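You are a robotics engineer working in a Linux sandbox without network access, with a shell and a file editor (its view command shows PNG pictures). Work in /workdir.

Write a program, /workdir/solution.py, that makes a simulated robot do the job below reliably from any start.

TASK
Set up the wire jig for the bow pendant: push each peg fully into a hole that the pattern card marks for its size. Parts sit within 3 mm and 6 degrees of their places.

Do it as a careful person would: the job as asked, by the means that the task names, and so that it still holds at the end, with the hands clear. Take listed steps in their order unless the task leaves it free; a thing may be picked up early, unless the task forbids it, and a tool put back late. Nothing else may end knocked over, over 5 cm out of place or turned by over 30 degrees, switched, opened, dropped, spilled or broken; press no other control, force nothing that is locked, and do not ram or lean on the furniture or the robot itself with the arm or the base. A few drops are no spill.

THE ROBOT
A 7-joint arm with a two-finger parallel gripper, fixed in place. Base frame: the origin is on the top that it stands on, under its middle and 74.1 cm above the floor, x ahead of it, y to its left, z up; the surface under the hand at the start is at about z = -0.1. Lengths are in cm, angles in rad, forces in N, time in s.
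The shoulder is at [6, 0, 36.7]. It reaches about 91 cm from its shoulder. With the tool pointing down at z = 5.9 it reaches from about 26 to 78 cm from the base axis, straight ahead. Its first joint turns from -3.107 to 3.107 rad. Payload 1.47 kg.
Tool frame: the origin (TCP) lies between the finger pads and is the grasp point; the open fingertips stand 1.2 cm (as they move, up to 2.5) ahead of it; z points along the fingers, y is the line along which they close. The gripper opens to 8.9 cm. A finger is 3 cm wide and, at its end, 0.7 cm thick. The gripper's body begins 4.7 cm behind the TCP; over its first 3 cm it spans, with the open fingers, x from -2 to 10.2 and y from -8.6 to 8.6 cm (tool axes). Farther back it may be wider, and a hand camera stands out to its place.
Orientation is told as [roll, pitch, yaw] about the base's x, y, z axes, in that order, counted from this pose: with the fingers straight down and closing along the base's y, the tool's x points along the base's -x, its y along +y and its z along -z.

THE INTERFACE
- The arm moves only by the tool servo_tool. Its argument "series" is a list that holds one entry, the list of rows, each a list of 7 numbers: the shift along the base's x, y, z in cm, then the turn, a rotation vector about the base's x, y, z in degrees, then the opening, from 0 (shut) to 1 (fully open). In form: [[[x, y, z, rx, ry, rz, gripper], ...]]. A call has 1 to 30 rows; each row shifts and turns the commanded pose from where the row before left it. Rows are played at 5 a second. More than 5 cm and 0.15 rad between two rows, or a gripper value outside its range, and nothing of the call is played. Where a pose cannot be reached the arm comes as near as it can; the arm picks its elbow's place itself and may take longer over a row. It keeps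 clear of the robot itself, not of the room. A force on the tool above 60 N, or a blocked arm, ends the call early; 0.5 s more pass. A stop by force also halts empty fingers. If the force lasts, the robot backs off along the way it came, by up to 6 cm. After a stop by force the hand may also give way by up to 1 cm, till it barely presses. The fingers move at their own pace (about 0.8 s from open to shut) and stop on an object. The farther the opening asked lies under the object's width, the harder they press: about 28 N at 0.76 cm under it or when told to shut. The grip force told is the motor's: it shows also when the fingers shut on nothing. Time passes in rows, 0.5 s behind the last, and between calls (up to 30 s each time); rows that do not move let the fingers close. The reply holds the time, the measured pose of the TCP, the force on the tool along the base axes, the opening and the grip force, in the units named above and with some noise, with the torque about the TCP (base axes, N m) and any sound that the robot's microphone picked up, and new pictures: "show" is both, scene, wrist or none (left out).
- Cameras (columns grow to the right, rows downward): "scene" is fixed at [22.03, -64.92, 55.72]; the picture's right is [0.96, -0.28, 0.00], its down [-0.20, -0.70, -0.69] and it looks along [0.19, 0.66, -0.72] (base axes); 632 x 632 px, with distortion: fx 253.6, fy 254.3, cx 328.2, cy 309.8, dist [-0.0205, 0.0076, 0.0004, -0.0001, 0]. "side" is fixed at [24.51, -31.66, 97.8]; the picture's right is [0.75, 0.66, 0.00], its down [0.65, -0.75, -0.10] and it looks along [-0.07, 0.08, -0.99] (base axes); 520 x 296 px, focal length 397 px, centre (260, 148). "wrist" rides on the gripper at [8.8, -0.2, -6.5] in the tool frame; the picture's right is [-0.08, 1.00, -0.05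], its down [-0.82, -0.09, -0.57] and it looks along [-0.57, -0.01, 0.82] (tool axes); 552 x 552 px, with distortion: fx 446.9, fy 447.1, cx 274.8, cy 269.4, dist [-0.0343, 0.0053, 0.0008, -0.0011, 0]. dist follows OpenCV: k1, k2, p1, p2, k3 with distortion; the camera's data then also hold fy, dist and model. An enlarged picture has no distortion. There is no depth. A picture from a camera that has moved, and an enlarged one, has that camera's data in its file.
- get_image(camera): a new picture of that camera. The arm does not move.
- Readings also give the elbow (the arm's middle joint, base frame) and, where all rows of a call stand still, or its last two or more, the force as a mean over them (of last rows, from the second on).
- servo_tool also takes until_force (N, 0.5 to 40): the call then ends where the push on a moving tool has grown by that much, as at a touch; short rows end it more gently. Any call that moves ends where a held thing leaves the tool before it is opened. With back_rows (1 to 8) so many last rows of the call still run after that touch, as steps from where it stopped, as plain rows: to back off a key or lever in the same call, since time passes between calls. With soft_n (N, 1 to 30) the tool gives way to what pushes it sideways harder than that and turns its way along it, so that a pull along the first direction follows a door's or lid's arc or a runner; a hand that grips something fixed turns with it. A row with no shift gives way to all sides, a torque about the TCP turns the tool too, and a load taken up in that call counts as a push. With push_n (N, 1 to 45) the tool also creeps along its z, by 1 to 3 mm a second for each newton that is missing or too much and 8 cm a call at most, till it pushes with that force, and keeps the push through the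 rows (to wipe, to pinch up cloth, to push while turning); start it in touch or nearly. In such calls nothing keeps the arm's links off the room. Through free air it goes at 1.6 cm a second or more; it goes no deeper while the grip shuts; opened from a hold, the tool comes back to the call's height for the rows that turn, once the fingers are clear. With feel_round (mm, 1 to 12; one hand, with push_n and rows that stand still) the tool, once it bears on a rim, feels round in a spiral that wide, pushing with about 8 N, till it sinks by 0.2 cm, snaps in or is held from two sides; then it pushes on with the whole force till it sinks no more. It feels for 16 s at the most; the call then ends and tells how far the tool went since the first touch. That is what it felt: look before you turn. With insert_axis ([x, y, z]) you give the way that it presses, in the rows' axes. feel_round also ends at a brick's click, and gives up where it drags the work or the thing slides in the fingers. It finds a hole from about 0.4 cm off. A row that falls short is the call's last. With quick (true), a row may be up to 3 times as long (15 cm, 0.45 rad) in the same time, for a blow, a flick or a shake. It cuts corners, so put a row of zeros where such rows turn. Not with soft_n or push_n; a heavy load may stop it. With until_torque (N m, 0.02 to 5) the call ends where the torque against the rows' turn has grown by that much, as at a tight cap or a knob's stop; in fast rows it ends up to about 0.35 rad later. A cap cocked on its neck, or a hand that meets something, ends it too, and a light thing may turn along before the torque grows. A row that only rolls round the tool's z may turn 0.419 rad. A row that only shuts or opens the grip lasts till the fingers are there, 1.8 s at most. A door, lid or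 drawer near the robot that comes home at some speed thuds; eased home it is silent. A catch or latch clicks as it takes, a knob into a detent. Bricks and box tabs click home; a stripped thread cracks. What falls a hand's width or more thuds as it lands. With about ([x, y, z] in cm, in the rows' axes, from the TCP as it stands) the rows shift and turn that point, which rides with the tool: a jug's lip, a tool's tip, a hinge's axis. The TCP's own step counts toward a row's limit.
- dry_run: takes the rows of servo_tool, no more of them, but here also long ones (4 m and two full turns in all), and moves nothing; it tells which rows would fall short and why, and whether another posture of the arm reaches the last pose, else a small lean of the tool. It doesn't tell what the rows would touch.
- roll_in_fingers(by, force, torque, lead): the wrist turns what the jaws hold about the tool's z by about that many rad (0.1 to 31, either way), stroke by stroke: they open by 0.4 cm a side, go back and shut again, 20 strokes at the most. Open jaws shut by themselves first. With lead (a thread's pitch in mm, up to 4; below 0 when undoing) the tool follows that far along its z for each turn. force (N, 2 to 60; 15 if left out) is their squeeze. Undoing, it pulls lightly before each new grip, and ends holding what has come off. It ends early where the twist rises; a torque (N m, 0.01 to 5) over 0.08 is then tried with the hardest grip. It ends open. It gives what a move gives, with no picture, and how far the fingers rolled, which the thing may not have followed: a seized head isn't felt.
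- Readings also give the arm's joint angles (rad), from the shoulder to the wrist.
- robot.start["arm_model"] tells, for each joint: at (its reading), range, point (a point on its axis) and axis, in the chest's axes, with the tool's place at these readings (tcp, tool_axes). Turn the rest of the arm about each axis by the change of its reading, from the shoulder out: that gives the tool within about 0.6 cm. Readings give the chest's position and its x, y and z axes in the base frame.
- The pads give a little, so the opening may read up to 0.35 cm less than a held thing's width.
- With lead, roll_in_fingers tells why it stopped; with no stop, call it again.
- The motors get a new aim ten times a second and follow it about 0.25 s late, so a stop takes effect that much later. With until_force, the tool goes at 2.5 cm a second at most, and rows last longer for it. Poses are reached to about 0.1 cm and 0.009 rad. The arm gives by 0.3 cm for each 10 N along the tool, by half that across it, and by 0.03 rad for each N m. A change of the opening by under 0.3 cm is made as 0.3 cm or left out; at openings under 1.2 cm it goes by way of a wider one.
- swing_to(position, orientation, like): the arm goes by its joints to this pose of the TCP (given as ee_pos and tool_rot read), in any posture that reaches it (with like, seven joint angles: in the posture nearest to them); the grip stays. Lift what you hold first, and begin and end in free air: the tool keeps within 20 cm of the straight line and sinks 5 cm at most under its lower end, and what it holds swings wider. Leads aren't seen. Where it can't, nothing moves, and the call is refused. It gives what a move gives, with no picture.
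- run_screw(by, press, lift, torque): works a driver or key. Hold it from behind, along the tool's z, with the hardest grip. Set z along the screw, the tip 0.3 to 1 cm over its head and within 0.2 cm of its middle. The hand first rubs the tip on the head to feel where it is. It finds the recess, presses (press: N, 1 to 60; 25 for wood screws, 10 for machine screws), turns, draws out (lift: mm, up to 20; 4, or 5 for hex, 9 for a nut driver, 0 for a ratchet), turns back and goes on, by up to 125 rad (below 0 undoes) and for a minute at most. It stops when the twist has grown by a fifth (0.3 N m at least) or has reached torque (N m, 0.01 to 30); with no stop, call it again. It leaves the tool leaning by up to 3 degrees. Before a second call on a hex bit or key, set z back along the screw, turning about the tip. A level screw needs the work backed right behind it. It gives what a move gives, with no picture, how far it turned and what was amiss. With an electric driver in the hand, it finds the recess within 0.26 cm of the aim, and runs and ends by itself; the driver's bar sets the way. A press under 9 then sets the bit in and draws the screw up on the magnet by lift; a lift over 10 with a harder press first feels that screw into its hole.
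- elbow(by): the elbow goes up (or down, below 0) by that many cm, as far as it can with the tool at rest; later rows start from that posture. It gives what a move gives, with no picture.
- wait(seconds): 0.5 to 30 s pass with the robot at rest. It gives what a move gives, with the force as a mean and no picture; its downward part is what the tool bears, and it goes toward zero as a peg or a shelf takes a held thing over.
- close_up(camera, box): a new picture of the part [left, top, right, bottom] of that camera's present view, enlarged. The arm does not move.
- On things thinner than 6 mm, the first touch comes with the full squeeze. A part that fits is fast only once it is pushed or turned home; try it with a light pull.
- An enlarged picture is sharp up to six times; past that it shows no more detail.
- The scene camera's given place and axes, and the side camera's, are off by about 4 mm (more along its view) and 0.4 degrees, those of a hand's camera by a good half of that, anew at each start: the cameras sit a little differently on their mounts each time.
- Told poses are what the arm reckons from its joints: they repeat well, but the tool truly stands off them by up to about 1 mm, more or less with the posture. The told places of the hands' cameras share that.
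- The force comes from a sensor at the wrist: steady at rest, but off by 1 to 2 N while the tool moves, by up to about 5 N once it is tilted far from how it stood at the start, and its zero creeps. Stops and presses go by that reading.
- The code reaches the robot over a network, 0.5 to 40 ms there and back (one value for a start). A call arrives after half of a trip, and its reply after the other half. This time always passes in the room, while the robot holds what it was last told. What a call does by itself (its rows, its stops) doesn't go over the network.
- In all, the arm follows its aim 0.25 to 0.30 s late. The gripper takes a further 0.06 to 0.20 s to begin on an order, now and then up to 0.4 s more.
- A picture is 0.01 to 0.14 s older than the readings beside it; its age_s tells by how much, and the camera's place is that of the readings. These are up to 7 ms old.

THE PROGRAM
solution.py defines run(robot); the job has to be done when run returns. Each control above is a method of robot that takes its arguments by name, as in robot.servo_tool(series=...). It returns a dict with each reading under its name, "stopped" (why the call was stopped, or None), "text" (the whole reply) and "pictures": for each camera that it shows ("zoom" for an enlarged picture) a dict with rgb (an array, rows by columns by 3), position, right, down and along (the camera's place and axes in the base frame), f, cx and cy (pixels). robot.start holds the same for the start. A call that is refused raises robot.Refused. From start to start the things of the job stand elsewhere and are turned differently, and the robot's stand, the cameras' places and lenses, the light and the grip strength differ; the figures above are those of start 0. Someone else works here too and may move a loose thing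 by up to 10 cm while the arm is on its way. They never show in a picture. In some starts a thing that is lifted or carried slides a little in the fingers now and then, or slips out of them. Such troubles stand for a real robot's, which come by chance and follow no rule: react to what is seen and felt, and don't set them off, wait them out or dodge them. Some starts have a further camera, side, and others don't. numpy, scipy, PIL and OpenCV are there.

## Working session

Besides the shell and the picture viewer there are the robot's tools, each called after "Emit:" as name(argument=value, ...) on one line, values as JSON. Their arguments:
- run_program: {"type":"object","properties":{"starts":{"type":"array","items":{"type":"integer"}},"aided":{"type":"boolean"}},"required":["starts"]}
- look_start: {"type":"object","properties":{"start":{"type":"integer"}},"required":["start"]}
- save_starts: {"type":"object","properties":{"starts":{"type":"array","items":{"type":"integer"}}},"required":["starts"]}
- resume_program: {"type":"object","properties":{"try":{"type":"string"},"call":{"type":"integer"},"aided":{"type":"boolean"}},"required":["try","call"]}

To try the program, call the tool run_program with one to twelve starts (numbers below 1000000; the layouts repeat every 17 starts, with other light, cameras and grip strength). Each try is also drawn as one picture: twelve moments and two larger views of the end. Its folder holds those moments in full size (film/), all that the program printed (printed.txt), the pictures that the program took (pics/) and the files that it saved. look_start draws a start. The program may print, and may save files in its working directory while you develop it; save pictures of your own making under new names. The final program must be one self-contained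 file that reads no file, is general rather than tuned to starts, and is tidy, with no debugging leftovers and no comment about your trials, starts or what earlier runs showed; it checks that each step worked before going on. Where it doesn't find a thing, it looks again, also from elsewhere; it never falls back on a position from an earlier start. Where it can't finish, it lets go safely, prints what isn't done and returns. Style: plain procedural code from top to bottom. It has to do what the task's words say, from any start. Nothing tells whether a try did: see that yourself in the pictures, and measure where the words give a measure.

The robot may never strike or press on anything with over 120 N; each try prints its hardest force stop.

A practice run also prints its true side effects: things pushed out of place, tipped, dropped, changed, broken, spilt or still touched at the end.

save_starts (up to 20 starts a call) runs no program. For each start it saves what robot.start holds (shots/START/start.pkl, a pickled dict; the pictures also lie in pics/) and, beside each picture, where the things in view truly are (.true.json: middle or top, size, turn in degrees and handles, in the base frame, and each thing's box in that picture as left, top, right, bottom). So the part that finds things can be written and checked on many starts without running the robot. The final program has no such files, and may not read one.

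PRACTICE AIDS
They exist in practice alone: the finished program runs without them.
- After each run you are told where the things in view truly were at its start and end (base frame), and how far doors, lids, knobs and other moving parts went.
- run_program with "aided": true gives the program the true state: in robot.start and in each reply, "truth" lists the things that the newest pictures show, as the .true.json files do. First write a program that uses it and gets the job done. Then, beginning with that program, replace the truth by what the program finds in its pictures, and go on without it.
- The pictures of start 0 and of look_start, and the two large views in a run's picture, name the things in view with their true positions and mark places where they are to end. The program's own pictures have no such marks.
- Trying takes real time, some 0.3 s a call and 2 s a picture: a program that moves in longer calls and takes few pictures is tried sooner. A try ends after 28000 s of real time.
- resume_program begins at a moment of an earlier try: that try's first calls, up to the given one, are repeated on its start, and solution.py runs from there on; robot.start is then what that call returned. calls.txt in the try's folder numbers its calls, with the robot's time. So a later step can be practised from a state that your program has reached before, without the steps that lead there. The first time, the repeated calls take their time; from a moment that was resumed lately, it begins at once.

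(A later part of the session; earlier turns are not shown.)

View /workdir/m_scene.png

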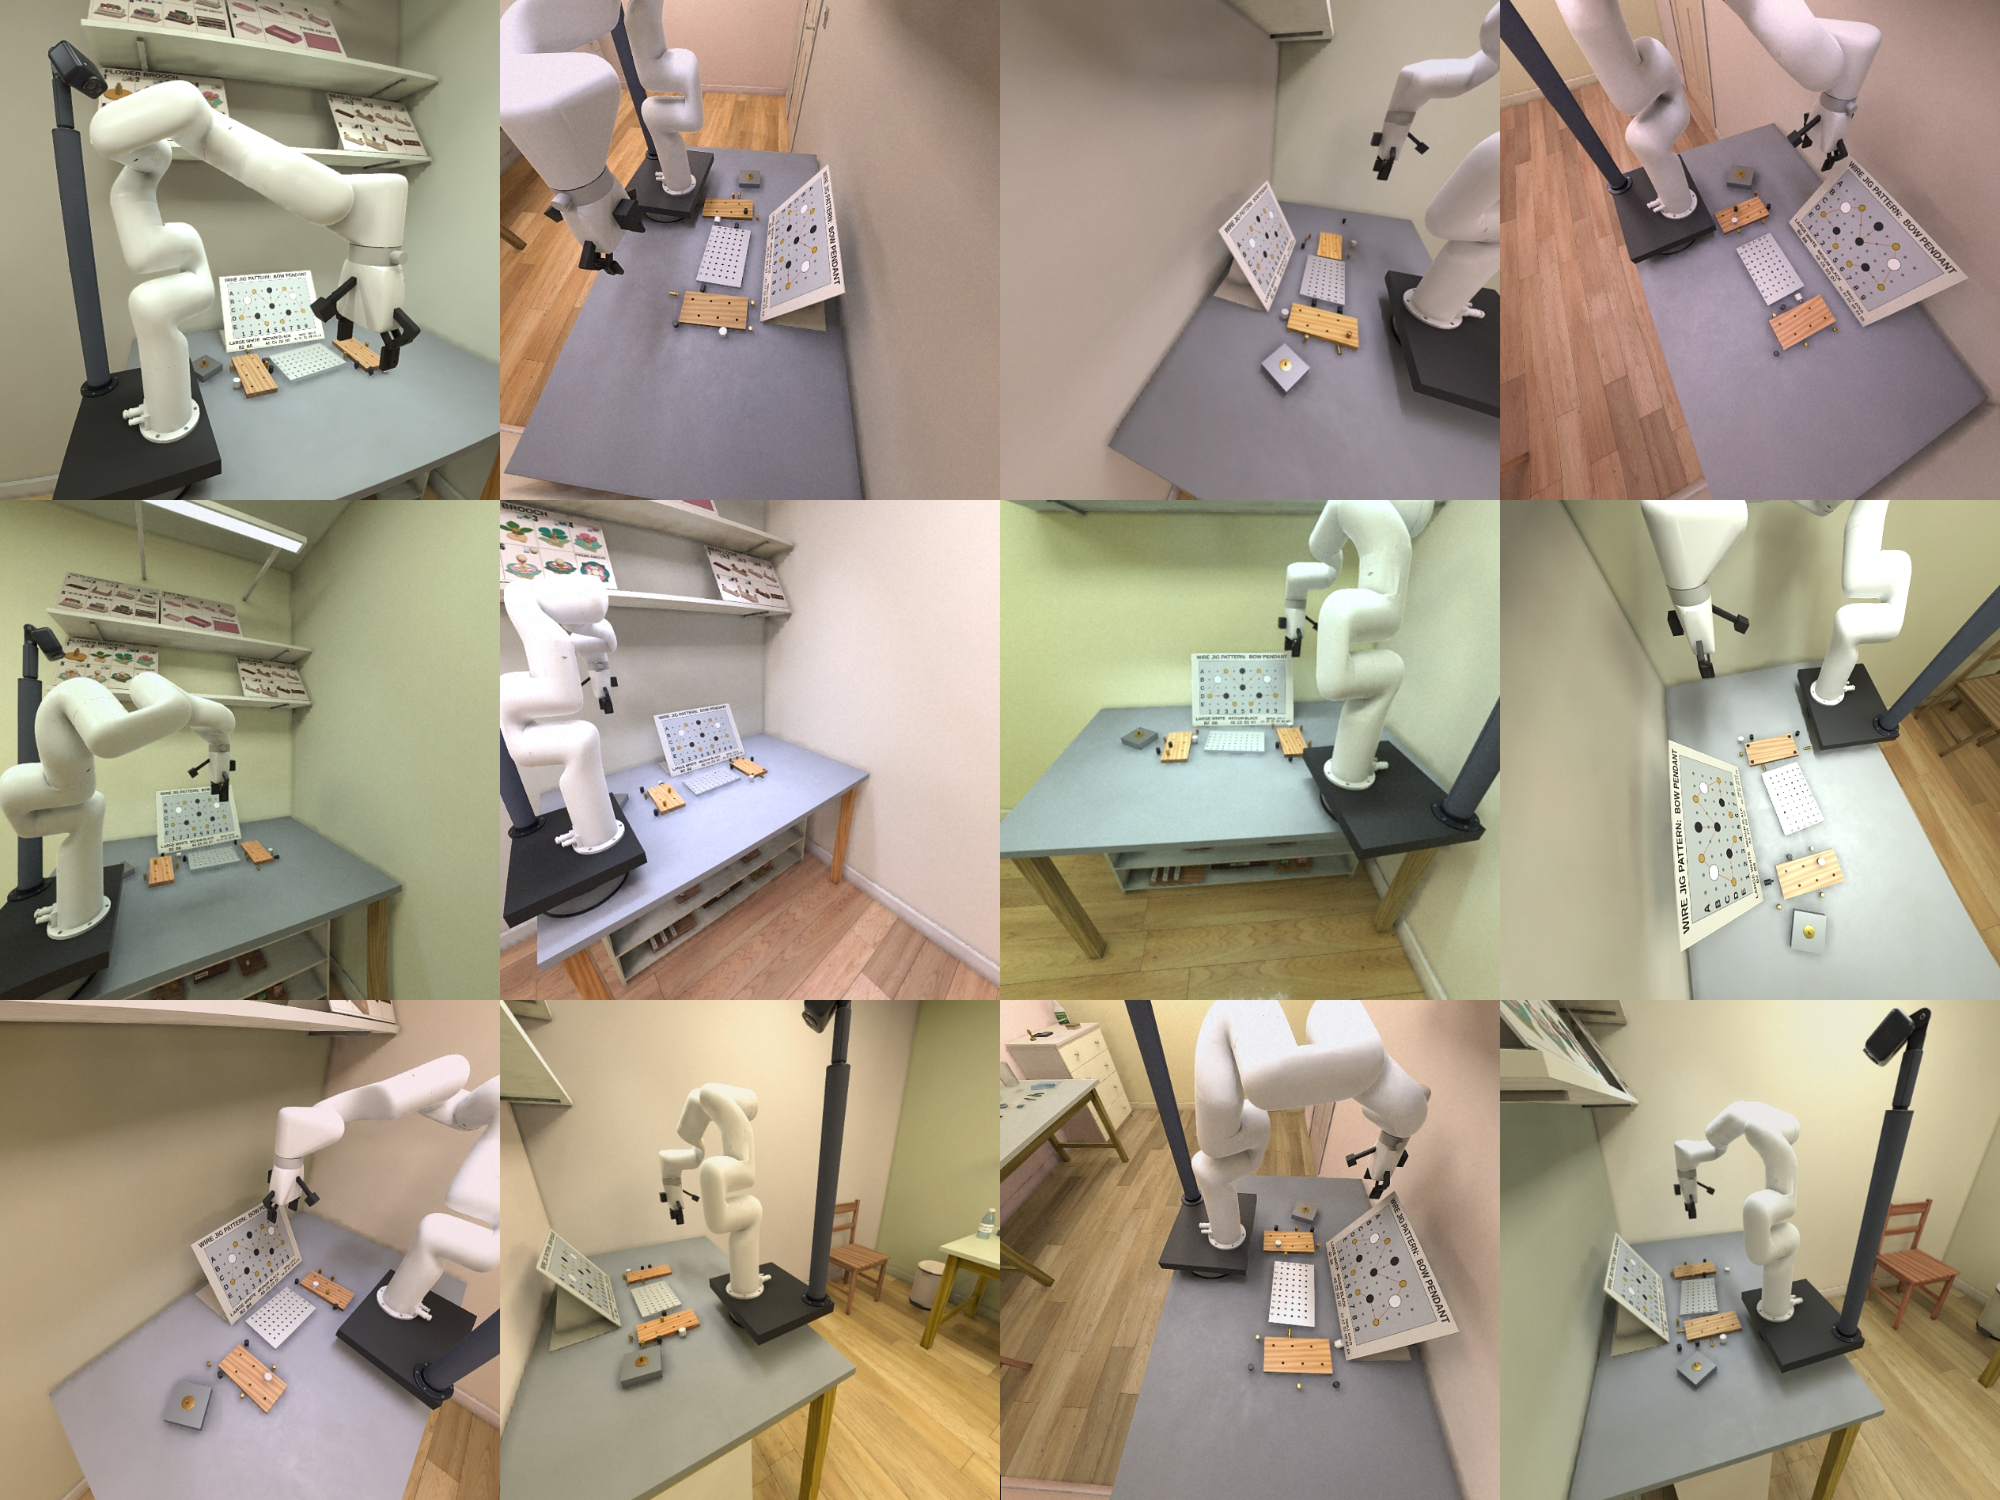

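```bash
cd /workdir; cat > dump.py <<'E'
import pickle,json,sys,glob,math
def truth(i):
    seen={}
    for f in sorted(glob.glob(f'shots/{i}/pics/*.true.json')):
        for th in json.load(open(f))['things']:
            seen[(th['name'],tuple(th['centre']))]=th
    return list(seen.values())
if __name__=='__main__':
  for i in map(int,sys.argv[1:]):
    s=pickle.load(open(f'shots/{i}/start.pkl','rb'))
    print('==',i,s['ee_pos'],s['joint angles'],list(s['pictures']))
    p=[]
    for th in truth(i):
        if th['name'].endswith(' peg'):
            c=th['centre']
            p.append(f"{th['name'][0]}({c[0]:.0f},{c[1]:.0f},{c[2]:.1f}|r{math.hypot(c[0]-6,c[1]):.0f}"+(f" t{th['tilt']}" if th['tilt'] else '')+')')
        elif 'brooch' not in th['name']: print('  ',th['name'][:12].ljust(12),th['centre'],th['size'],th['yaw'])
    print('  ',len(p),' '.join(p))
E
python3 dump.py 0 1 2 3 4 5 6 7 8 9 10 11 12 13 14 15 16
python3 -c "
import pickle,cv2,numpy as np
a=pickle.load(open(f'shots/7/start.pkl','rb'))['pictures']['scene']['rgb'][180:340,140:410]
b=pickle.load(open(f'shots/8/start.pkl','rb'))['pictures']['scene']['rgb'][280:590,190:460]
cv2.imwrite('m.png',np.hstack([cv2.resize(a,(1080,640),interpolation=cv2.INTER_CUBIC),cv2.resize(np.rot90(b,-1),(735,640),interpolation=cv2.INTER_CUBIC)])[:,:,::-1])
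"
```

```text
== 0 [50.06, -18.57, 28.49] [-0.229, 0.073, -0.173, 2.08, 0.014, 0.99, 2.731] ['scene', 'wrist', 'side']
   wire jig pla [29.6, -13.7, 0.7] [22.4, 14.0, 1.6] -91.0
   pattern card [52.8, -15.7, 13.2] [42.0, 19.3, 26.5] -86.0
   right peg bl [29.6, -35.1, 0.8] [9.4, 18.9, 1.8] -88.0
   left peg blo [27.8, 6.9, 0.8] [9.4, 18.9, 1.8] -88.0
   12 s(21,9,2.2|r17) m(26,13,1.3|r24) s(22,12,1.3|r20) l(33,14,1.0|r30 t91) s(23,-0,0.5|r17 t90) m(39,3,0.7|r34 t90) m(26,-42,1.3|r46) s(32,-41,1.3|r49) l(15,-32,1.0|r33 t91) s(20,-38,1.3|r41) m(39,-41,1.3|r52) s(40,-38,1.3|r51)
== 1 [38.16, -19.36, 31.3] [-1.047, -0.339, 0.468, 2.388, 0.173, 1.065, 2.452] ['scene', 'wrist', 'side']
   wire jig pla [54.6, 20.5, 0.1] [23.3, 14.6, 1.6] 3.0
   11 m(40,26,0.1|r43 t90) s(28,25,0.8|r33) l(27,17,0.8|r27) s(40,23,0.8|r41) m(40,20,0.8|r39) m(69,11,0.8|r64) s(81,29,0.8|r81) l(76,6,0.8|r70) s(82,20,0.8|r78) m(70,7,0.8|r65) s(69,18,0.8|r66)
== 2 [14.61, -43.74, 33.81] [-1.415, -0.084, 0.038, 2.101, 0.003, 1.124, 1.759] ['scene', 'wrist', 'side']
   wire jig pla [27.9, -21.8, 0.7] [23.0, 14.4, 1.6] -90.0
   right peg bl [28.8, -41.6, 0.8] [9.6, 19.4, 1.8] -86.0
   12 s(28,8,0.5|r23 t90) m(29,-8,0.7|r25 t90) s(37,-4,1.3|r31) l(22,-7,1.5|r17 t118) s(25,6,1.3|r20) m(32,-2,2.2|r26) m(19,-48,1.3|r50) s(15,-39,0.5|r40 t90) l(33,-48,1.3|r55) s(40,-45,1.3|r57) m(24,-36,0.7|r40 t90) s(40,-38,1.3|r51)
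== 3 [19.82, -36.79, 33.15] [-1.307, -0.257, 0.091, 2.295, 0.024, 1.103, 1.911] ['scene', 'wrist', 'side']
   wire jig pla [31.5, -14.8, 0.1] [22.7, 14.2, 1.6] -92.0
   right peg bl [29.8, -36.2, 0.2] [9.5, 19.1, 1.8] -2.0
   12 s(24,8,1.6|r20) m(26,-1,0.1|r20 t90) s(26,12,-0.1|r24 t90) l(42,6,0.7|r37) s(35,12,0.7|r32) m(34,-2,0.1|r28 t90) m(41,-32,0.7|r47) s(22,-30,0.7|r34) l(20,-40,0.7|r43) s(40,-37,0.7|r51) m(23,-61,0.7|r63) s(39,-40,0.7|r52)
== 4 [45.29, -14.29, 27.17] [-0.859, -0.117, 0.499, 2.321, 0.07, 0.925, 2.737] ['scene', 'wrist', 'side']
   wire jig pla [24.8, -30.0, 0.6] [21.6, 13.5, 1.5] -88.0
   pattern card [50.3, -38.2, 13.1] [42.0, 19.3, 26.5] -87.0
   left peg blo [25.6, -7.7, 0.7] [9.0, 18.2, 1.7] -90.0
   12 s(31,-14,1.2|r29) m(24,-5,2.1|r19) s(34,-2,1.2|r29) l(22,-10,2.1|r18) s(22,-14,1.2|r21) m(36,-9,1.2|r31) m(22,-44,1.2|r46) s(33,-56,1.2|r62) l(28,-43,0.9|r49 t91) s(19,-44,1.2|r46) m(14,-54,1.2|r55) s(23,-56,1.2|r58)
== 5 [45.16, 10.01, 34.4] [1.667, -0.73, -1.138, 2.185, -0.667, 1.368, -2.332] ['scene', 'wrist', 'side']
   wire jig pla [48.6, 30.5, 0.1] [21.4, 13.4, 1.5] 176.0
   left peg blo [26.6, 29.8, 0.2] [8.9, 18.0, 1.7] -3.0
   12 s(20,26,0.7|r30) m(37,35,0.7|r46 t180) s(25,34,1.6|r39) l(34,39,0.4|r48 t91) s(33,30,0.7|r40) m(28,40,0.7|r46) m(75,20,0.1|r72 t90) s(62,24,0.7|r61) l(74,24,0.7|r73) s(64,16,-0.1|r60 t90) m(63,39,0.7|r69) s(63,28,0.7|r64)
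== 6 [21.16, 45.84, 34.03] [1.129, 0.037, 0.126, 1.96, -0.005, 1.145, -1.885] ['scene', 'wrist', 'side']
   wire jig pla [53.1, 21.9, 0.3] [22.1, 13.8, 1.5] -1.0
   steel bench  [13.6, 30.3, 1.0] [9.3, 9.3, 2.8] 55.0
   left peg blo [31.7, 21.9, 0.4] [9.2, 18.6, 1.7] -3.0
   11 s(29,15,1.8|r28) m(26,32,1.0|r38) s(26,27,1.0|r33) l(34,33,0.6|r44 t91) s(34,23,1.8|r36) m(25,14,1.0|r23) m(67,26,1.0|r66) s(75,32,1.0|r76) l(67,11,1.0|r62) m(80,26,1.0|r78) s(71,33,1.0|r73)
== 7 [7.37, -51.56, 28.92] [-1.454, 0.187, -0.096, 1.925, 0.021, 1.03, 1.581] ['scene', 'wrist', 'side']
   wire jig pla [31.4, -35.6, -0.2] [21.3, 13.3, 1.5] 168.0
   pattern card [25.7, -57.8, 12.3] [42.0, 19.3, 26.5] 173.0
   right peg bl [10.7, -32.4, -0.1] [8.9, 18.0, 1.7] 175.0
   12 s(55,-29,1.2|r57) m(55,-35,1.2|r60) s(58,-40,0.4|r65) l(46,-38,0.4|r56) s(46,-45,0.4|r60) m(59,-33,0.4|r62) m(14,-21,0.4|r23) s(4,-41,0.4|r41) l(8,-43,0.4|r43) s(15,-44,0.4|r45) m(17,-30,0.4|r32) s(5,-29,0.4|r29)
== 8 [45.48, 4.93, 34.22] [1.499, -0.721, -1.11, 2.213, -0.649, 1.353, -2.466] ['scene', 'wrist', 'side']
   wire jig pla [25.6, 34.1, 0.1] [21.7, 13.6, 1.5] -79.0
   right peg bl [29.2, 15.7, 0.2] [9.1, 18.3, 1.7] 95.0
   12 s(36,64,0.7|r71) m(30,52,0.7|r57) s(23,64,0.7|r66) l(21,55,1.5|r57) s(23,51,0.7|r54) m(37,58,0.1|r66 t90) m(36,10,0.7|r31) s(33,22,-0.1|r35 t90) l(40,10,0.7|r35) s(16,17,-0.1|r20 t90) m(18,11,0.7|r16) s(40,16,0.7|r38)
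== 9 [44.19, 13.73, 30.83] [1.651, -0.541, -1.157, 2.271, -0.543, 1.168, -2.356] ['scene', 'wrist', 'side']
   wire jig pla [31.2, 24.6, 0.5] [21.3, 13.3, 1.5] 91.0
   pattern card [51.2, 19.2, 13.1] [42.0, 19.3, 26.5] -85.0
   right peg bl [27.1, 3.8, 0.6] [8.9, 17.9, 1.7] -85.0
   12 s(21,51,1.1|r54) m(32,40,1.1|r48) s(34,53,1.1|r60) l(20,43,2.0|r45) s(21,40,1.1|r42) m(30,52,1.1|r57) m(37,9,1.1|r32) s(26,6,2.0|r20) l(31,6,2.0|r26) s(29,-2,1.1|r23) m(20,9,1.1|r17) s(34,-2,1.1|r28)
== 10 [15.11, -45.08, 25.36] [-1.337, 0.056, -0.035, 2.197, 0.002, 0.885, 1.768] ['scene', 'wrist', 'side']
   wire jig pla [31.5, -27.3, 0.0] [21.8, 13.6, 1.5] -86.0
   right peg bl [29.9, -49.4, 0.1] [9.1, 18.4, 1.7] -91.0
   pattern card [54.8, -36.0, 12.5] [42.0, 19.3, 26.5] -87.0
   12 s(39,-2,0.6|r33) m(35,-1,0.6|r29) s(42,-7,0.6|r37) l(28,-1,0.6|r22) s(32,-10,1.5|r28) m(31,-14,0.6|r28) m(32,-56,0.6|r61) s(40,-51,0.6|r62) l(38,-55,0.6|r64) s(40,-44,0.6|r55) m(29,-56,0.6|r60) s(33,-43,0.6|r51)
== 11 [51.67, 13.61, 23.98] [-0.89, 0.377, 1.253, 2.131, -0.45, 0.935, -2.524] ['scene', 'wrist', 'side']
   wire jig pla [29.3, -14.2, 0.4] [22.3, 13.9, 1.5] -92.0
   steel bench  [33.8, 22.7, 0.9] [9.0, 9.0, 2.7] -107.0
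   pattern card [52.8, -12.5, 12.8] [42.0, 19.3, 26.5] -86.0
   12 s(26,0,1.0|r20) m(22,12,1.0|r21) s(30,13,1.0|r28) l(23,4,1.9|r18) s(38,5,1.0|r33) m(36,13,1.0|r33) m(41,-41,1.0|r54) s(31,-42,1.0|r49) l(43,-30,0.7|r47 t45) s(19,-30,1.0|r33) m(18,-38,1.0|r40) s(29,-28,0.2|r36 t90)
== 12 [25.7, -44.59, 32.4] [-1.157, 0.063, 0.002, 1.976, 0.0, 1.101, 1.986] ['scene', 'wrist', 'side']
   wire jig pla [27.9, -28.7, 0.4] [23.3, 14.6, 1.6] -100.0
   right peg bl [25.9, -49.3, 0.5] [9.7, 19.7, 1.8] -93.0
   pattern card [51.8, -27.5, 12.8] [42.0, 19.3, 26.5] -91.0
   12 s(38,-14,1.0|r35) m(33,-2,1.0|r27) s(29,-2,0.2|r23 t90) l(25,-1,1.0|r19) s(38,-11,0.2|r34 t90) m(39,-2,1.0|r33) m(22,-43,1.0|r46) s(37,-49,1.0|r58) l(11,-44,0.7|r45 t91) s(28,-43,1.0|r48) m(20,-55,1.0|r57) s(29,-56,1.0|r61)
== 13 [40.52, -18.94, 28.66] [-1.023, -0.232, 0.499, 2.379, 0.134, 0.972, 2.531] ['scene', 'wrist', 'side']
   wire jig pla [33.2, -32.7, 0.6] [22.2, 13.9, 1.5] -90.0
   left peg blo [31.8, -10.7, 0.7] [9.3, 18.7, 1.7] -88.0
   pattern card [58.2, -35.5, 13.1] [42.0, 19.3, 26.5] -86.0
   12 s(25,-5,1.2|r20) m(43,-14,1.2|r40) s(36,-17,1.2|r35) l(31,-4,1.0|r25 t45) s(36,-4,1.2|r30) m(43,-5,1.2|r37) m(22,-55,1.2|r57) s(22,-51,1.2|r54) l(48,-52,0.9|r67 t91) s(29,-61,0.4|r65 t90) m(45,-58,1.2|r70) s(40,-46,0.4|r57 t90)
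== 14 [39.99, -30.61, 27.78] [-0.7, 0.017, -0.033, 2.169, 0.0, 0.956, 2.41] ['scene', 'wrist', 'side']
   wire jig pla [27.9, -21.1, -0.1] [23.3, 14.6, 1.6] -91.0
   pattern card [52.1, -20.5, 12.4] [42.0, 19.3, 26.5] -95.0
   right peg bl [23.7, -42.8, 0.0] [9.7, 19.7, 1.8] -96.0
   left peg blo [27.9, -1.0, 0.0] [9.7, 19.7, 1.8] -96.0
   12 s(32,-7,0.6|r27) m(40,2,0.6|r34) s(28,-7,0.6|r23) l(25,6,0.2|r20 t91) s(40,-6,-0.3|r35 t90) m(30,5,-0.1|r25 t90) m(18,-36,0.6|r38) s(13,-37,0.6|r38) l(24,-51,0.2|r54 t91) s(35,-40,0.6|r50) m(15,-48,0.6|r49) s(33,-50,0.6|r57)
== 15 [35.42, -16.5, 28.06] [-1.0, -0.445, 0.464, 2.566, 0.232, 0.991, 2.436] ['scene', 'wrist', 'side']
   wire jig pla [14.1, -32.0, 0.1] [21.9, 13.7, 1.5] -134.0
   steel bench  [40.8, -8.6, 0.6] [8.8, 8.8, 2.6] -147.0
   left peg blo [26.0, -15.0, 0.2] [9.2, 18.5, 1.7] -130.0
   12 s(26,-7,0.7|r21) m(33,-13,0.7|r30) s(22,-20,0.7|r25) l(36,-25,0.4|r39 t91) s(30,-26,0.7|r36) m(18,-17,0.7|r21) m(10,-48,0.1|r48 t90) s(-2,-54,0.7|r55) l(4,-44,0.7|r44) s(8,-46,0.7|r46) m(-11,-42,0.7|r46) s(2,-60,-0.1|r60 t90)
== 16 [22.45, -29.57, 29.95] [-1.141, -0.421, 0.072, 2.531, 0.035, 1.03, 2.049] ['scene', 'wrist', 'side']
   wire jig pla [22.4, -19.4, 0.4] [23.5, 14.7, 1.6] -101.0
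   right peg bl [19.7, -41.2, 0.5] [9.8, 19.8, 1.8] -95.0
   pattern card [45.5, -23.4, 12.8] [42.0, 19.3, 26.5] -96.0
   left peg blo [23.5, 0.7, 0.5] [9.8, 19.8, 1.8] -95.0
   12 s(31,8,0.2|r27 t90) m(35,3,1.0|r29) s(30,-6,0.2|r25 t90) l(21,7,1.0|r17) s(27,7,1.0|r22) m(34,-6,1.0|r28) m(23,-48,1.0|r51) s(16,-34,1.0|r36) l(30,-36,1.0|r43) s(31,-40,1.0|r47) m(8,-44,0.4|r44 t90) s(40,-45,0.2|r57 t90)
```

View /workdir/m.png

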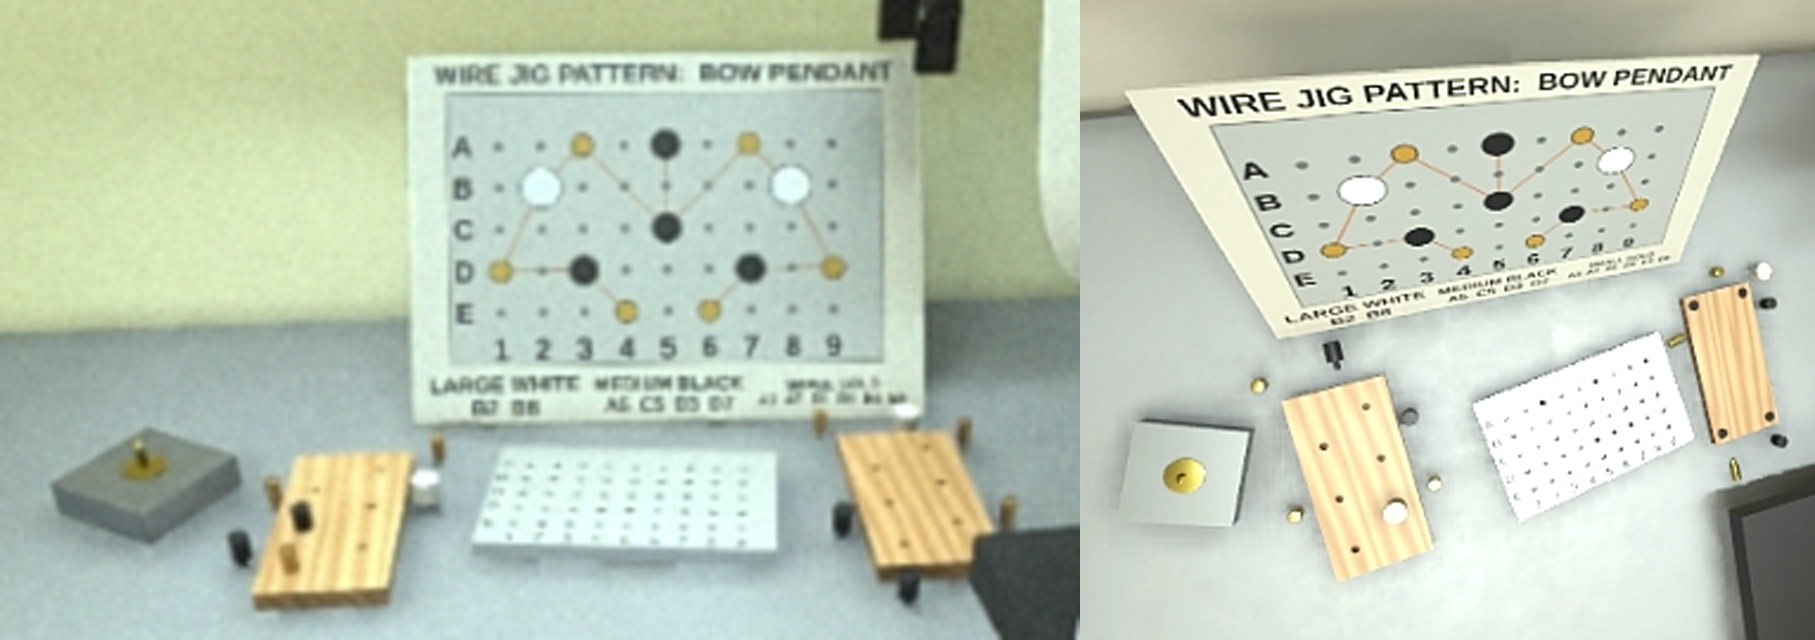

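```bash
cd /workdir; mkdir -p dev; cat > dev/base.py <<'E'
import math, pickle, time, os
import numpy as np, cv2
from scipy.spatial.transform import Rotation as Rot
DOWN = np.diag([-1.0, 1.0, -1.0])
S = {}
def rot(v): return Rot.from_rotvec(np.asarray(v, float)).as_matrix()
def rz(a): return rot([0,0,a])
def pose_of(r): return np.array(r['ee_pos'], float), Rot.from_euler('xyz', r['tool_rot']).as_matrix() @ DOWN
def note(r):
    S['r'] = r; S['p'], S['R'] = pose_of(r); return r
def brief(r, tag=''):
    print(tag, r['clock'], r['ee_pos'], r['tool_rot'], 'F', r['wrist_force'], 'T', r['torque'], 'w', r['gripper_width'], r['gripper_force'], r['stopped'])
def move(robot, p=None, R=None, g=None, step=4.0, hold=0, **kw):
    p = S['p'] if p is None else np.asarray(p, float); R = S['R'] if R is None else R
    if g is not None: S['g'] = g
    d = p - S['p']; w = Rot.from_matrix(R @ S['R'].T).as_rotvec()
    n = max(1, math.ceil(np.linalg.norm(d)/step), math.ceil(np.linalg.norm(w)/0.14))
    rows = [[*(d/n), *np.degrees(w/n), S['g']]]*n + [[0]*6+[S['g']]]*hold
    for i in range(0, len(rows), 30):
        r = note(robot.servo_tool(series=[[[float(x) for x in q] for q in rows[i:i+30]]], **kw))
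        if r['stopped']: break
    return r
def init(robot):
    note(robot.start); S['g'] = 1.0; S['log'] = []
    c = robot.start['pictures']['wrist']
    S['ct'] = S['R'].T @ (c['position'] - S['p']); S['cR'] = S['R'].T @ np.array([c['right'], c['down'], c['along']]).T
def snap(robot, tag, cam='wrist', box=None):
    r = robot.get_image(camera=cam) if box is None else robot.close_up(camera=cam, box=box)
    S['log'].append((tag, r, {k:v for k,v in S['r'].items() if k!='pictures'})); return r
def save(name='log.pkl'):
    pickle.dump(S['log'], open(name, 'wb'))
def view(target, R, dist):
    cam = np.asarray(target, float) - dist * (R @ S['cR'][:, 2])
    return cam - R @ S['ct']
E
cat > dev/e1.py <<'E'
def run(robot):
    init(robot)
    print(os.getcwd(), os.listdir('.'), os.path.exists('/workdir/dev'), os.cpu_count())
    print([m for m in dir(robot) if not m.startswith('_')])
    T = robot.start['truth']
    print(type(T), str(T)[:300])
    brief(move(robot, S['p'] + [0,0,8]))
    brief(move(robot, [30,-20,36]))
    R = rot([0,0.5,0]) @ DOWN
    brief(move(robot, view([30,-14,0], R, 42), R)); r = snap(robot, 'over'); print(r['text'], r.keys())
    brief(move(robot, view([30,-14,1.5], R, 24), R)); snap(robot, 'plate')
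    r = snap(robot, 'platez', box=[0,0,276,276]); print(r['text'], {k:(v if k!='rgb' else v.shape) for k,v in r['pictures']['zoom'].items()})
    r = snap(robot, 'platez', box=[0,0,552,552]); print(r['text'], {k:(v if k!='rgb' else v.shape) for k,v in r['pictures']['zoom'].items()})
    brief(move(robot, view([29,-36,1], R, 32), R)); snap(robot, 'right')
    brief(move(robot, view([29,7,1], R, 32), R)); snap(robot, 'left')
    print(robot.dry_run(series=[[[-10,0,-15,0,0,0,1],[100,0,0,0,0,0,1]]]))
    brief(move(robot, [26,-45,32], DOWN)); snap(robot, 'g', 'scene')
    brief(move(robot, [26,-45,32], rz(-1.57)@DOWN)); snap(robot, 'g', 'scene')
    r = move(robot, g=0.2, hold=4); print(r['text']); snap(robot, 'g', 'scene'); snap(robot, 'g')
    save()
E
cat dev/base.py dev/e1.py > solution.py; python3 -c "import torch" ; pip list 2>/dev/null | head -40
```

```text
Traceback (most recent call last):
  File "<string>", line 1, in <module>
    import torch
ModuleNotFoundError: No module named 'torch'
```

Emit:
run_program(starts=[0], aided=true)

```text
start 0: the program ran to its end; ended at 23 s after 20 calls; force stops 0; side effects: none; picture: runs/002_start0/film.png
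truly, at the start (base frame, cm): wire jig plate middle [29.6, -13.7, 0.7], turned -91.0 degrees; small peg middle [20.9, 8.9, 2.2], turned -37.0 degrees; medium peg middle [26.4, 13.1, 1.3], turned -143.0 degrees; small peg middle [22.2, 12.5, 1.3], turned 127.0 degrees; large peg middle [32.9, 14.0, 1.0], turned 4.0 degrees; small peg middle [23.4, -0.4, 0.5], turned 3.0 degrees; medium peg middle [39.4, 2.8, 0.7], turned 91.0 degrees; medium peg middle [26.3, -41.6, 1.3], turned -121.0 degrees; small peg middle [31.7, -41.3, 1.3], turned -38.0 degrees; large peg middle [15.0, -32.2, 1.0], turned -102.0 degrees; small peg middle [19.6, -38.5, 1.3], turned -76.0 degrees; medium peg middle [38.9, -40.7, 1.3], turned 35.0 degrees; small peg middle [40.5, -38.0, 1.3], turned -110.0 degrees; pattern card middle [52.8, -15.7, 13.2], turned -86.0 degrees; right peg block middle [29.6, -35.1, 0.8], turned -88.0 degrees; left peg block middle [27.8, 6.9, 0.8], turned -88.0 degrees
truly, at the end (base frame, cm): wire jig plate middle [29.6, -13.7, 0.7], turned -91.0 degrees; small peg middle [20.9, 8.9, 2.2], turned -37.0 degrees; medium peg middle [26.4, 13.1, 1.3], turned -143.0 degrees; small peg middle [22.2, 12.5, 1.3], turned 127.0 degrees; large peg middle [32.9, 14.0, 1.0], turned 4.0 degrees; small peg middle [23.4, -0.4, 0.5], turned 3.0 degrees; medium peg middle [39.4, 2.8, 0.7], turned 91.0 degrees; medium peg middle [26.3, -41.6, 1.3], turned -121.0 degrees; small peg middle [31.7, -41.3, 1.3], turned -38.0 degrees; large peg middle [15.0, -32.2, 1.0], turned -102.0 degrees; small peg middle [19.6, -38.5, 1.3], turned -76.0 degrees; medium peg middle [38.9, -40.7, 1.3], turned 35.0 degrees; small peg middle [40.5, -38.0, 1.3], turned -110.0 degrees; right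 peg block middle [29.6, -35.1, 0.8], turned -88.0 degrees
re': [26.4, 13.1, 1.3], 'size': [1.6, 1.6, 2.8], 'yaw': -143.0, 'tilt': 0, 'foot_top_z': [-0.1, 2.8]}, {'name': 'small peg', 'centre': [22.2, 12.5, 1.3], 'size': [1.2, 1.2, 2.8], 'yaw': 127.0, 'tilt': 0, 'foot_top_z': [-0.1, 2.8]}, {'name': 'large peg', 'centre': [32.9, 14.0, 1.0], 'size': [2.1, 2.1, 2.8], 'yaw': 4.0, 'tilt': 91, 'foot_top_z': [-0.5, 2.4]}, {'name': 'small peg', 'centre': [23.4, -0.4, 0.5], 'size': [1.2, 1.2, 2.8], 'yaw': 3.0, 'tilt': 90, 'foot_top_z': [-0.3, 1.3]}, {'name': 'medium peg', 'centre': [39.4, 2.8, 0.7], 'size': [1.6, 1.6, 2.8], 'yaw': 91.0, 'tilt': 90, 'foot_top_z': [-0.4, 1.8]}, {'name': 'medium peg', 'centre': [26.3, -41.6, 1.3], 'size': [1.6, 1.6, 2.8], 'yaw': -121.0, 'tilt': 0, 'foot_top_z': [-0.1, 2.8]}, {'name': 'small peg', 'centre': [31.7, -41.3, 1.3], 'size': [1.2, 1.2, 2.8], 'yaw': -38.0, 'tilt': 0, 'foot_top_z': [-0.1, 2.8]}, {'name': 'large peg', 'centre': [15.0, -32.2, 1.0], 'size': [2.1, 2.1, 2.8], 'yaw': -102.0, 'tilt': 91, 'foot_top_z': [-0.3, 2.2]}, {'name': 'small peg', 'centre': [19.6, -38.5, 1.3], 'size': [1.2, 1.2, 2.8], 'yaw': -76.0, 'tilt': 0, 'foot_top_z': [-0.1, 2.8]}, {'name': 'medium peg', 'centre': [38.9, -40.7, 1.3], 'size': [1.6, 1.6, 2.8], 'yaw': 35.0, 'tilt': 0, 'foot_top_z': [-0.1, 2.8]}, {'name': 'small peg', 'centre': [40.5, -38.0, 1.3], 'size': [1.2, 1.2, 2.8], 'yaw': -110.0, 'tilt': 0, 'foot_top_z': [-0.1, 2.8]}, {'name': 'left peg block', 'centre': [27.8, 6.9, 0.8], 'size': [9.4, 18.9, 1.8], 'yaw': -88.0, 'tilt': 0, 'foot_top_z': [-0.1, 1.7]}, {'name': 'brooch back', 'centre': [31.5, 25.4, 3.5], 'size': [3.3, 3.3, 3.1], 'yaw': -74.0, 'tilt': 0, 'foot_top_z': [2.0, 5.1]}, {'name': 'steel bench block', 'centre': [31.5, 25.4, 1.3], 'size': [9.2, 9.2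, 2.8], 'yaw': -74.0, 'tilt': 0, 'foot_top_z': [-0.1, 2.7]}], 'pictures': {}}
 14.7 [26.01, -44.96, 32.1] [0.002, 0.003, 0.007] F [-0.2, 0.0, 0.3] T [-0.02, -0.02, -0.02] w 8.87 0.1 None
 19.5 [26.04, -44.89, 32.02] [-0.005, -0.004, -1.573] F [-0.3, -0.1, -0.3] T [0.01, -0.04, 0.0] w 8.87 0.0 None
clock: 22.5
ee_pos: [25.98, -44.98, 31.91]
tool_rot: [-0.005, -0.002, -1.573]
wrist_force: [-0.2, 0.0, -0.1]
mean force: [-0.28, -0.09, -0.19]
torque: [0.01, -0.04, 0.0]
gripper_width: 1.76
gripper_force: 0.1
joint angles: [0.113, 0.944, -1.716, 1.892, 0.929, 1.494, 2.913]
elbow: [29.7, -2.5, 54.5]
joints allow a turn about the tool's z of: [0.175, -6.283]
chest position: [-0.0, -0.02, 36.7]
chest axes: [[1.0, 0.0, 0.0], [0.0, 1.0, 0.0], [0.0, 0.0, 1.0]]
```

```bash
cd /workdir; ls -R runs/002_start0; cut -c1-700 runs/002_start0/printed.txt | head -60; cat runs/002_start0/calls.txt | cut -c1-200
```

```text
runs/002_start0:
calls.txt
film
film.png
log.pkl
pics
printed.txt
solution.py

runs/002_start0/film:
00_0s.png
01_6s.png
02_6s.png
03_11s.png
04_11s.png
05_15s.png
06_15s.png
07_20s.png
08_20s.png
09_23s.png
10_23s.png
11_23s.png

runs/002_start0/pics:
000_scene.json
000_scene.png
000_side.json
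000_side.png
000_wrist.json
000_wrist.png
004_wrist.json
004_wrist.png
007_wrist.json
007_wrist.png
008_zoom.json
008_zoom.png
009_zoom.json
009_zoom.png
011_wrist.json
011_wrist.png
014_wrist.json
014_wrist.png
017_scene.json
017_scene.png
019_scene.json
019_scene.png
021_scene.json
021_scene.png
022_wrist.json
022_wrist.png
/workdir/runs/002_start0 ['.link', 'solution.py', 'printed.txt', 'pics'] True 2
['Refused', 'start']
<class 'list'> [{'name': 'wire jig plate', 'centre': [29.6, -13.7, 0.7], 'size': [22.4, 14.0, 1.6], 'yaw': -91.0, 'tilt': 0, 'foot_top_z': [-0.1, 1.5]}, {'name': 'small peg', 'centre': [20.9, 8.9, 2.2], 'size': [1.2, 1.2, 2.8], 'yaw': -37.0, 'tilt': 0, 'foot_top_z': [0.8, 3.6]}, {'name': 'medium peg', 'centre': [2
 1.0 [50.04, -18.58, 36.52] [-0.002, 0.0, 0.0] F [0.0, 0.3, 0.0] T [-0.05, -0.02, 0.01] w 8.87 0.0 None
 2.9 [29.99, -19.97, 35.96] [0.0, 0.0, 0.0] F [-0.5, 0.0, 0.2] T [0.01, -0.06, 0.0] w 8.87 0.0 None
 4.3 [30.15, -13.35, 31.91] [-0.007, 0.503, 0.002] F [0.2, -0.5, 1.5] T [0.06, -0.1, -0.03] w 8.87 0.0 None
taken dict_keys(['stopped', 'text', 'taken', 'truth', 'pictures'])
 5.9 [32.04, -13.58, 15.45] [0.005, 0.501, -0.002] F [-0.2, -0.2, 1.4] T [0.04, -0.12, -0.02] w 8.87 0.1 None
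1.95 times; it has an f, cx and cy of its own {'position': array([ 27.35, -13.91,  25.3 ]), 'right': array([0.101 , 0.9949, 0.0071]), 'down': array([ 0.9889, -0.1012,  0.108 ]), 'along': array([ 0.1082, -0.0039, -0.9941]), 'f': 873.3, 'cx': 548.9, 'cy': 539.1, 'age_s': 0.115, 'rgb': (552, 552, 3)}
0.97 times; it has an f, cx and cy of its own {'position': array([ 27.34, -13.91,  25.3 ]), 'right': array([0.101 , 0.9949, 0.0071]), 'down': array([ 0.9889, -0.1013,  0.1085]), 'along': array([ 0.1086, -0.004 , -0.9941]), 'f': 435.7, 'cx': 273.8, 'cy': 269.8, 'age_s': 0.112, 'rgb': (552, 552, 3)}
 8.5 [30.24, -35.31, 22.97] [0.005, 0.497, -0.002] F [0.0, -0.1, 1.3] T [0.02, -0.09, 0.0] w 8.87 0.1 None
 11.3 [30.18, 7.56, 22.94] [-0.007, 0.499, -0.006] F [-0.1, -0.2, 1.3] T [0.04, -0.1, -0.01] w 8.87 0.0 None
{'stopped': None, 'text': 'would fall short: row 2 (row 2: joint 7 at its end (1 is at the shoulder); short by 55.1 cm and 0.0 rad; no clear posture reaches the last pose from here)', 'would fall short': 'row 2 (row 2: joint 7 at its end (1 is at the shoulder); short by 55.1 cm and 0.0 rad; no clear posture reaches the last pose from here)', 'truth': [{'name': 'wire jig plate', 'centre': [29.6, -13.7, 0.7], 'size': [22.4, 14.0, 1.6], 'yaw': -91.0, 'tilt': 0, 'foot_top_z': [-0.1, 1.5]}, {'name': 'small peg', 'centre': [20.9, 8.9, 2.2], 'size': [1.2, 1.2, 2.8], 'yaw': -37.0, 'tilt': 0, 'foot_top_z': [0.8, 3.6]}, {'name': 'medium peg', 'centre': [26.4, 13.1, 1.3], 'size': [1.6, 1.6, 2.8], 'yaw'
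 14.7 [26.01, -44.96, 32.1] [0.002, 0.003, 0.007] F [-0.2, 0.0, 0.3] T [-0.02, -0.02, -0.02] w 8.87 0.1 None
 19.5 [26.04, -44.89, 32.02] [-0.005, -0.004, -1.573] F [-0.3, -0.1, -0.3] T [0.01, -0.04, 0.0] w 8.87 0.0 None
clock: 22.5
ee_pos: [25.98, -44.98, 31.91]
tool_rot: [-0.005, -0.002, -1.573]
wrist_force: [-0.2, 0.0, -0.1]
mean force: [-0.28, -0.09, -0.19]
torque: [0.01, -0.04, 0.0]
gripper_width: 1.76
gripper_force: 0.1
joint angles: [0.113, 0.944, -1.716, 1.892, 0.929, 1.494, 2.913]
elbow: [29.7, -2.5, 54.5]
joints allow a turn about the tool's z of: [0.175, -6.283]
chest position: [-0.0, -0.02, 36.7]
chest axes: [[1.0, 0.0, 0.0], [0.0, 1.0, 0.0], [0.0, 0.0, 1.0]]
1 1.0 s servo_tool
2 2.9 s servo_tool
3 4.3 s servo_tool
4 4.3 s get_image
5 5.9 s servo_tool
6 5.9 s get_image
7 5.9 s close_up
8 5.9 s close_up
9 8.5 s servo_tool
10 8.5 s get_image
11 11.3 s servo_tool
12 11.3 s get_image
13 11.3 s dry_run
14 14.7 s servo_tool
15 14.7 s get_image
16 19.5 s servo_tool
17 19.6 s get_image
18 22.5 s servo_tool
19 22.5 s get_image
20 22.6 s get_image
```

View /workdir/runs/002_start0/film.png

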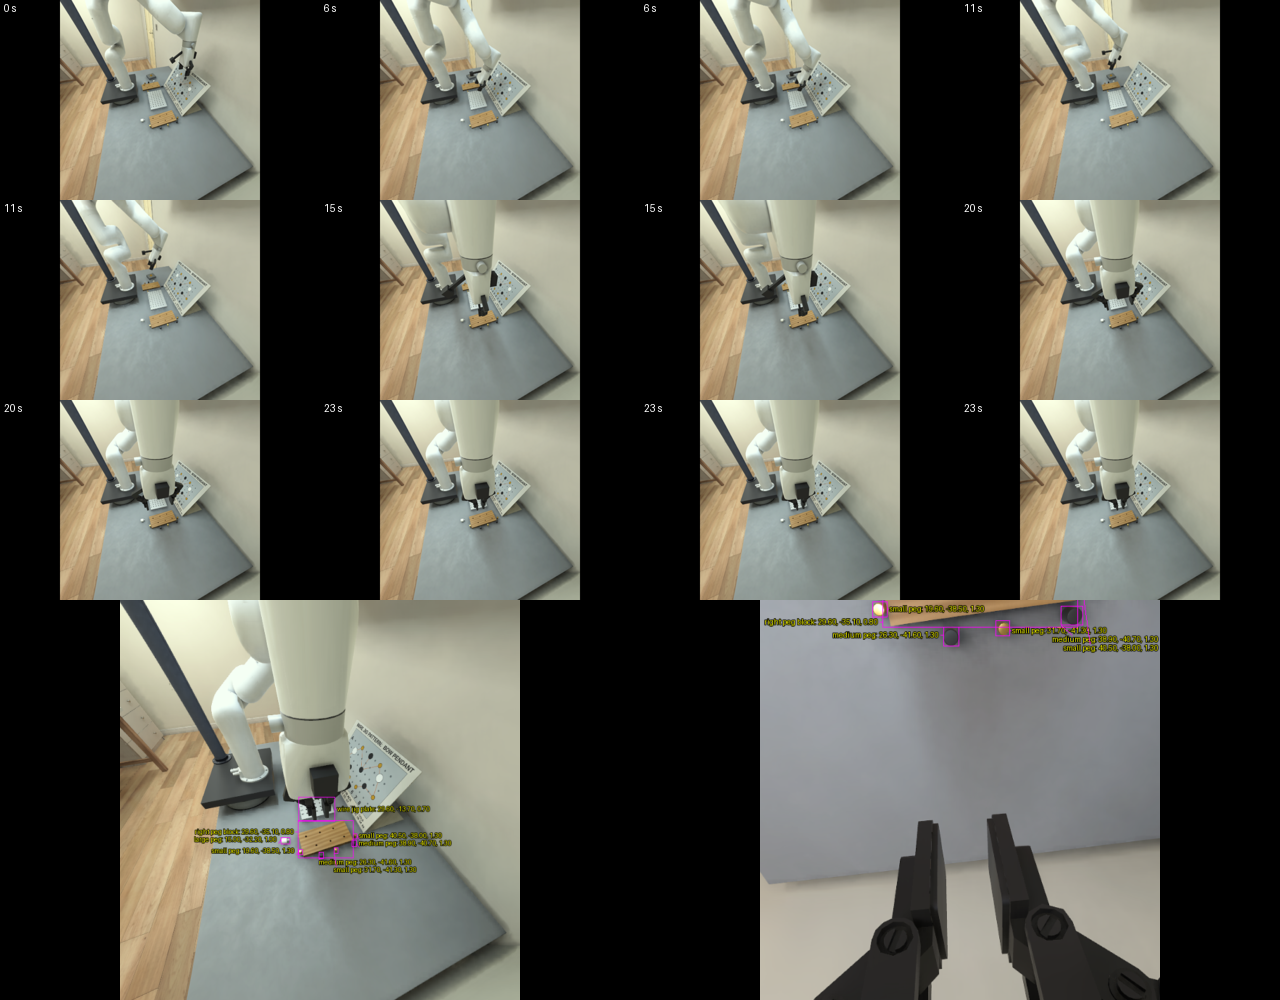

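```bash
cd /workdir; cat > mont.py <<'E'
import sys,cv2,numpy as np
def mont(ims,cols,out='m.png',size=None):
    if size: ims=[cv2.resize(i,(size,size),interpolation=cv2.INTER_AREA if size<i.shape[0] else cv2.INTER_CUBIC) for i in ims]
    ims=list(ims)
    while len(ims)%cols: ims.append(ims[0]*0)
    cv2.imwrite(out,np.vstack([np.hstack(ims[i:i+cols]) for i in range(0,len(ims),cols)]))
if __name__=='__main__':
    mont([cv2.imread(f) for f in sys.argv[3:]],int(sys.argv[1]),size=int(sys.argv[2]))
E
cd runs/002_start0/pics; python3 /workdir/mont.py 3 552 004_wrist.png 007_wrist.png 008_zoom.png 011_wrist.png 014_wrist.png 022_wrist.png; mv m.png /workdir
```

```text
(no output)
```

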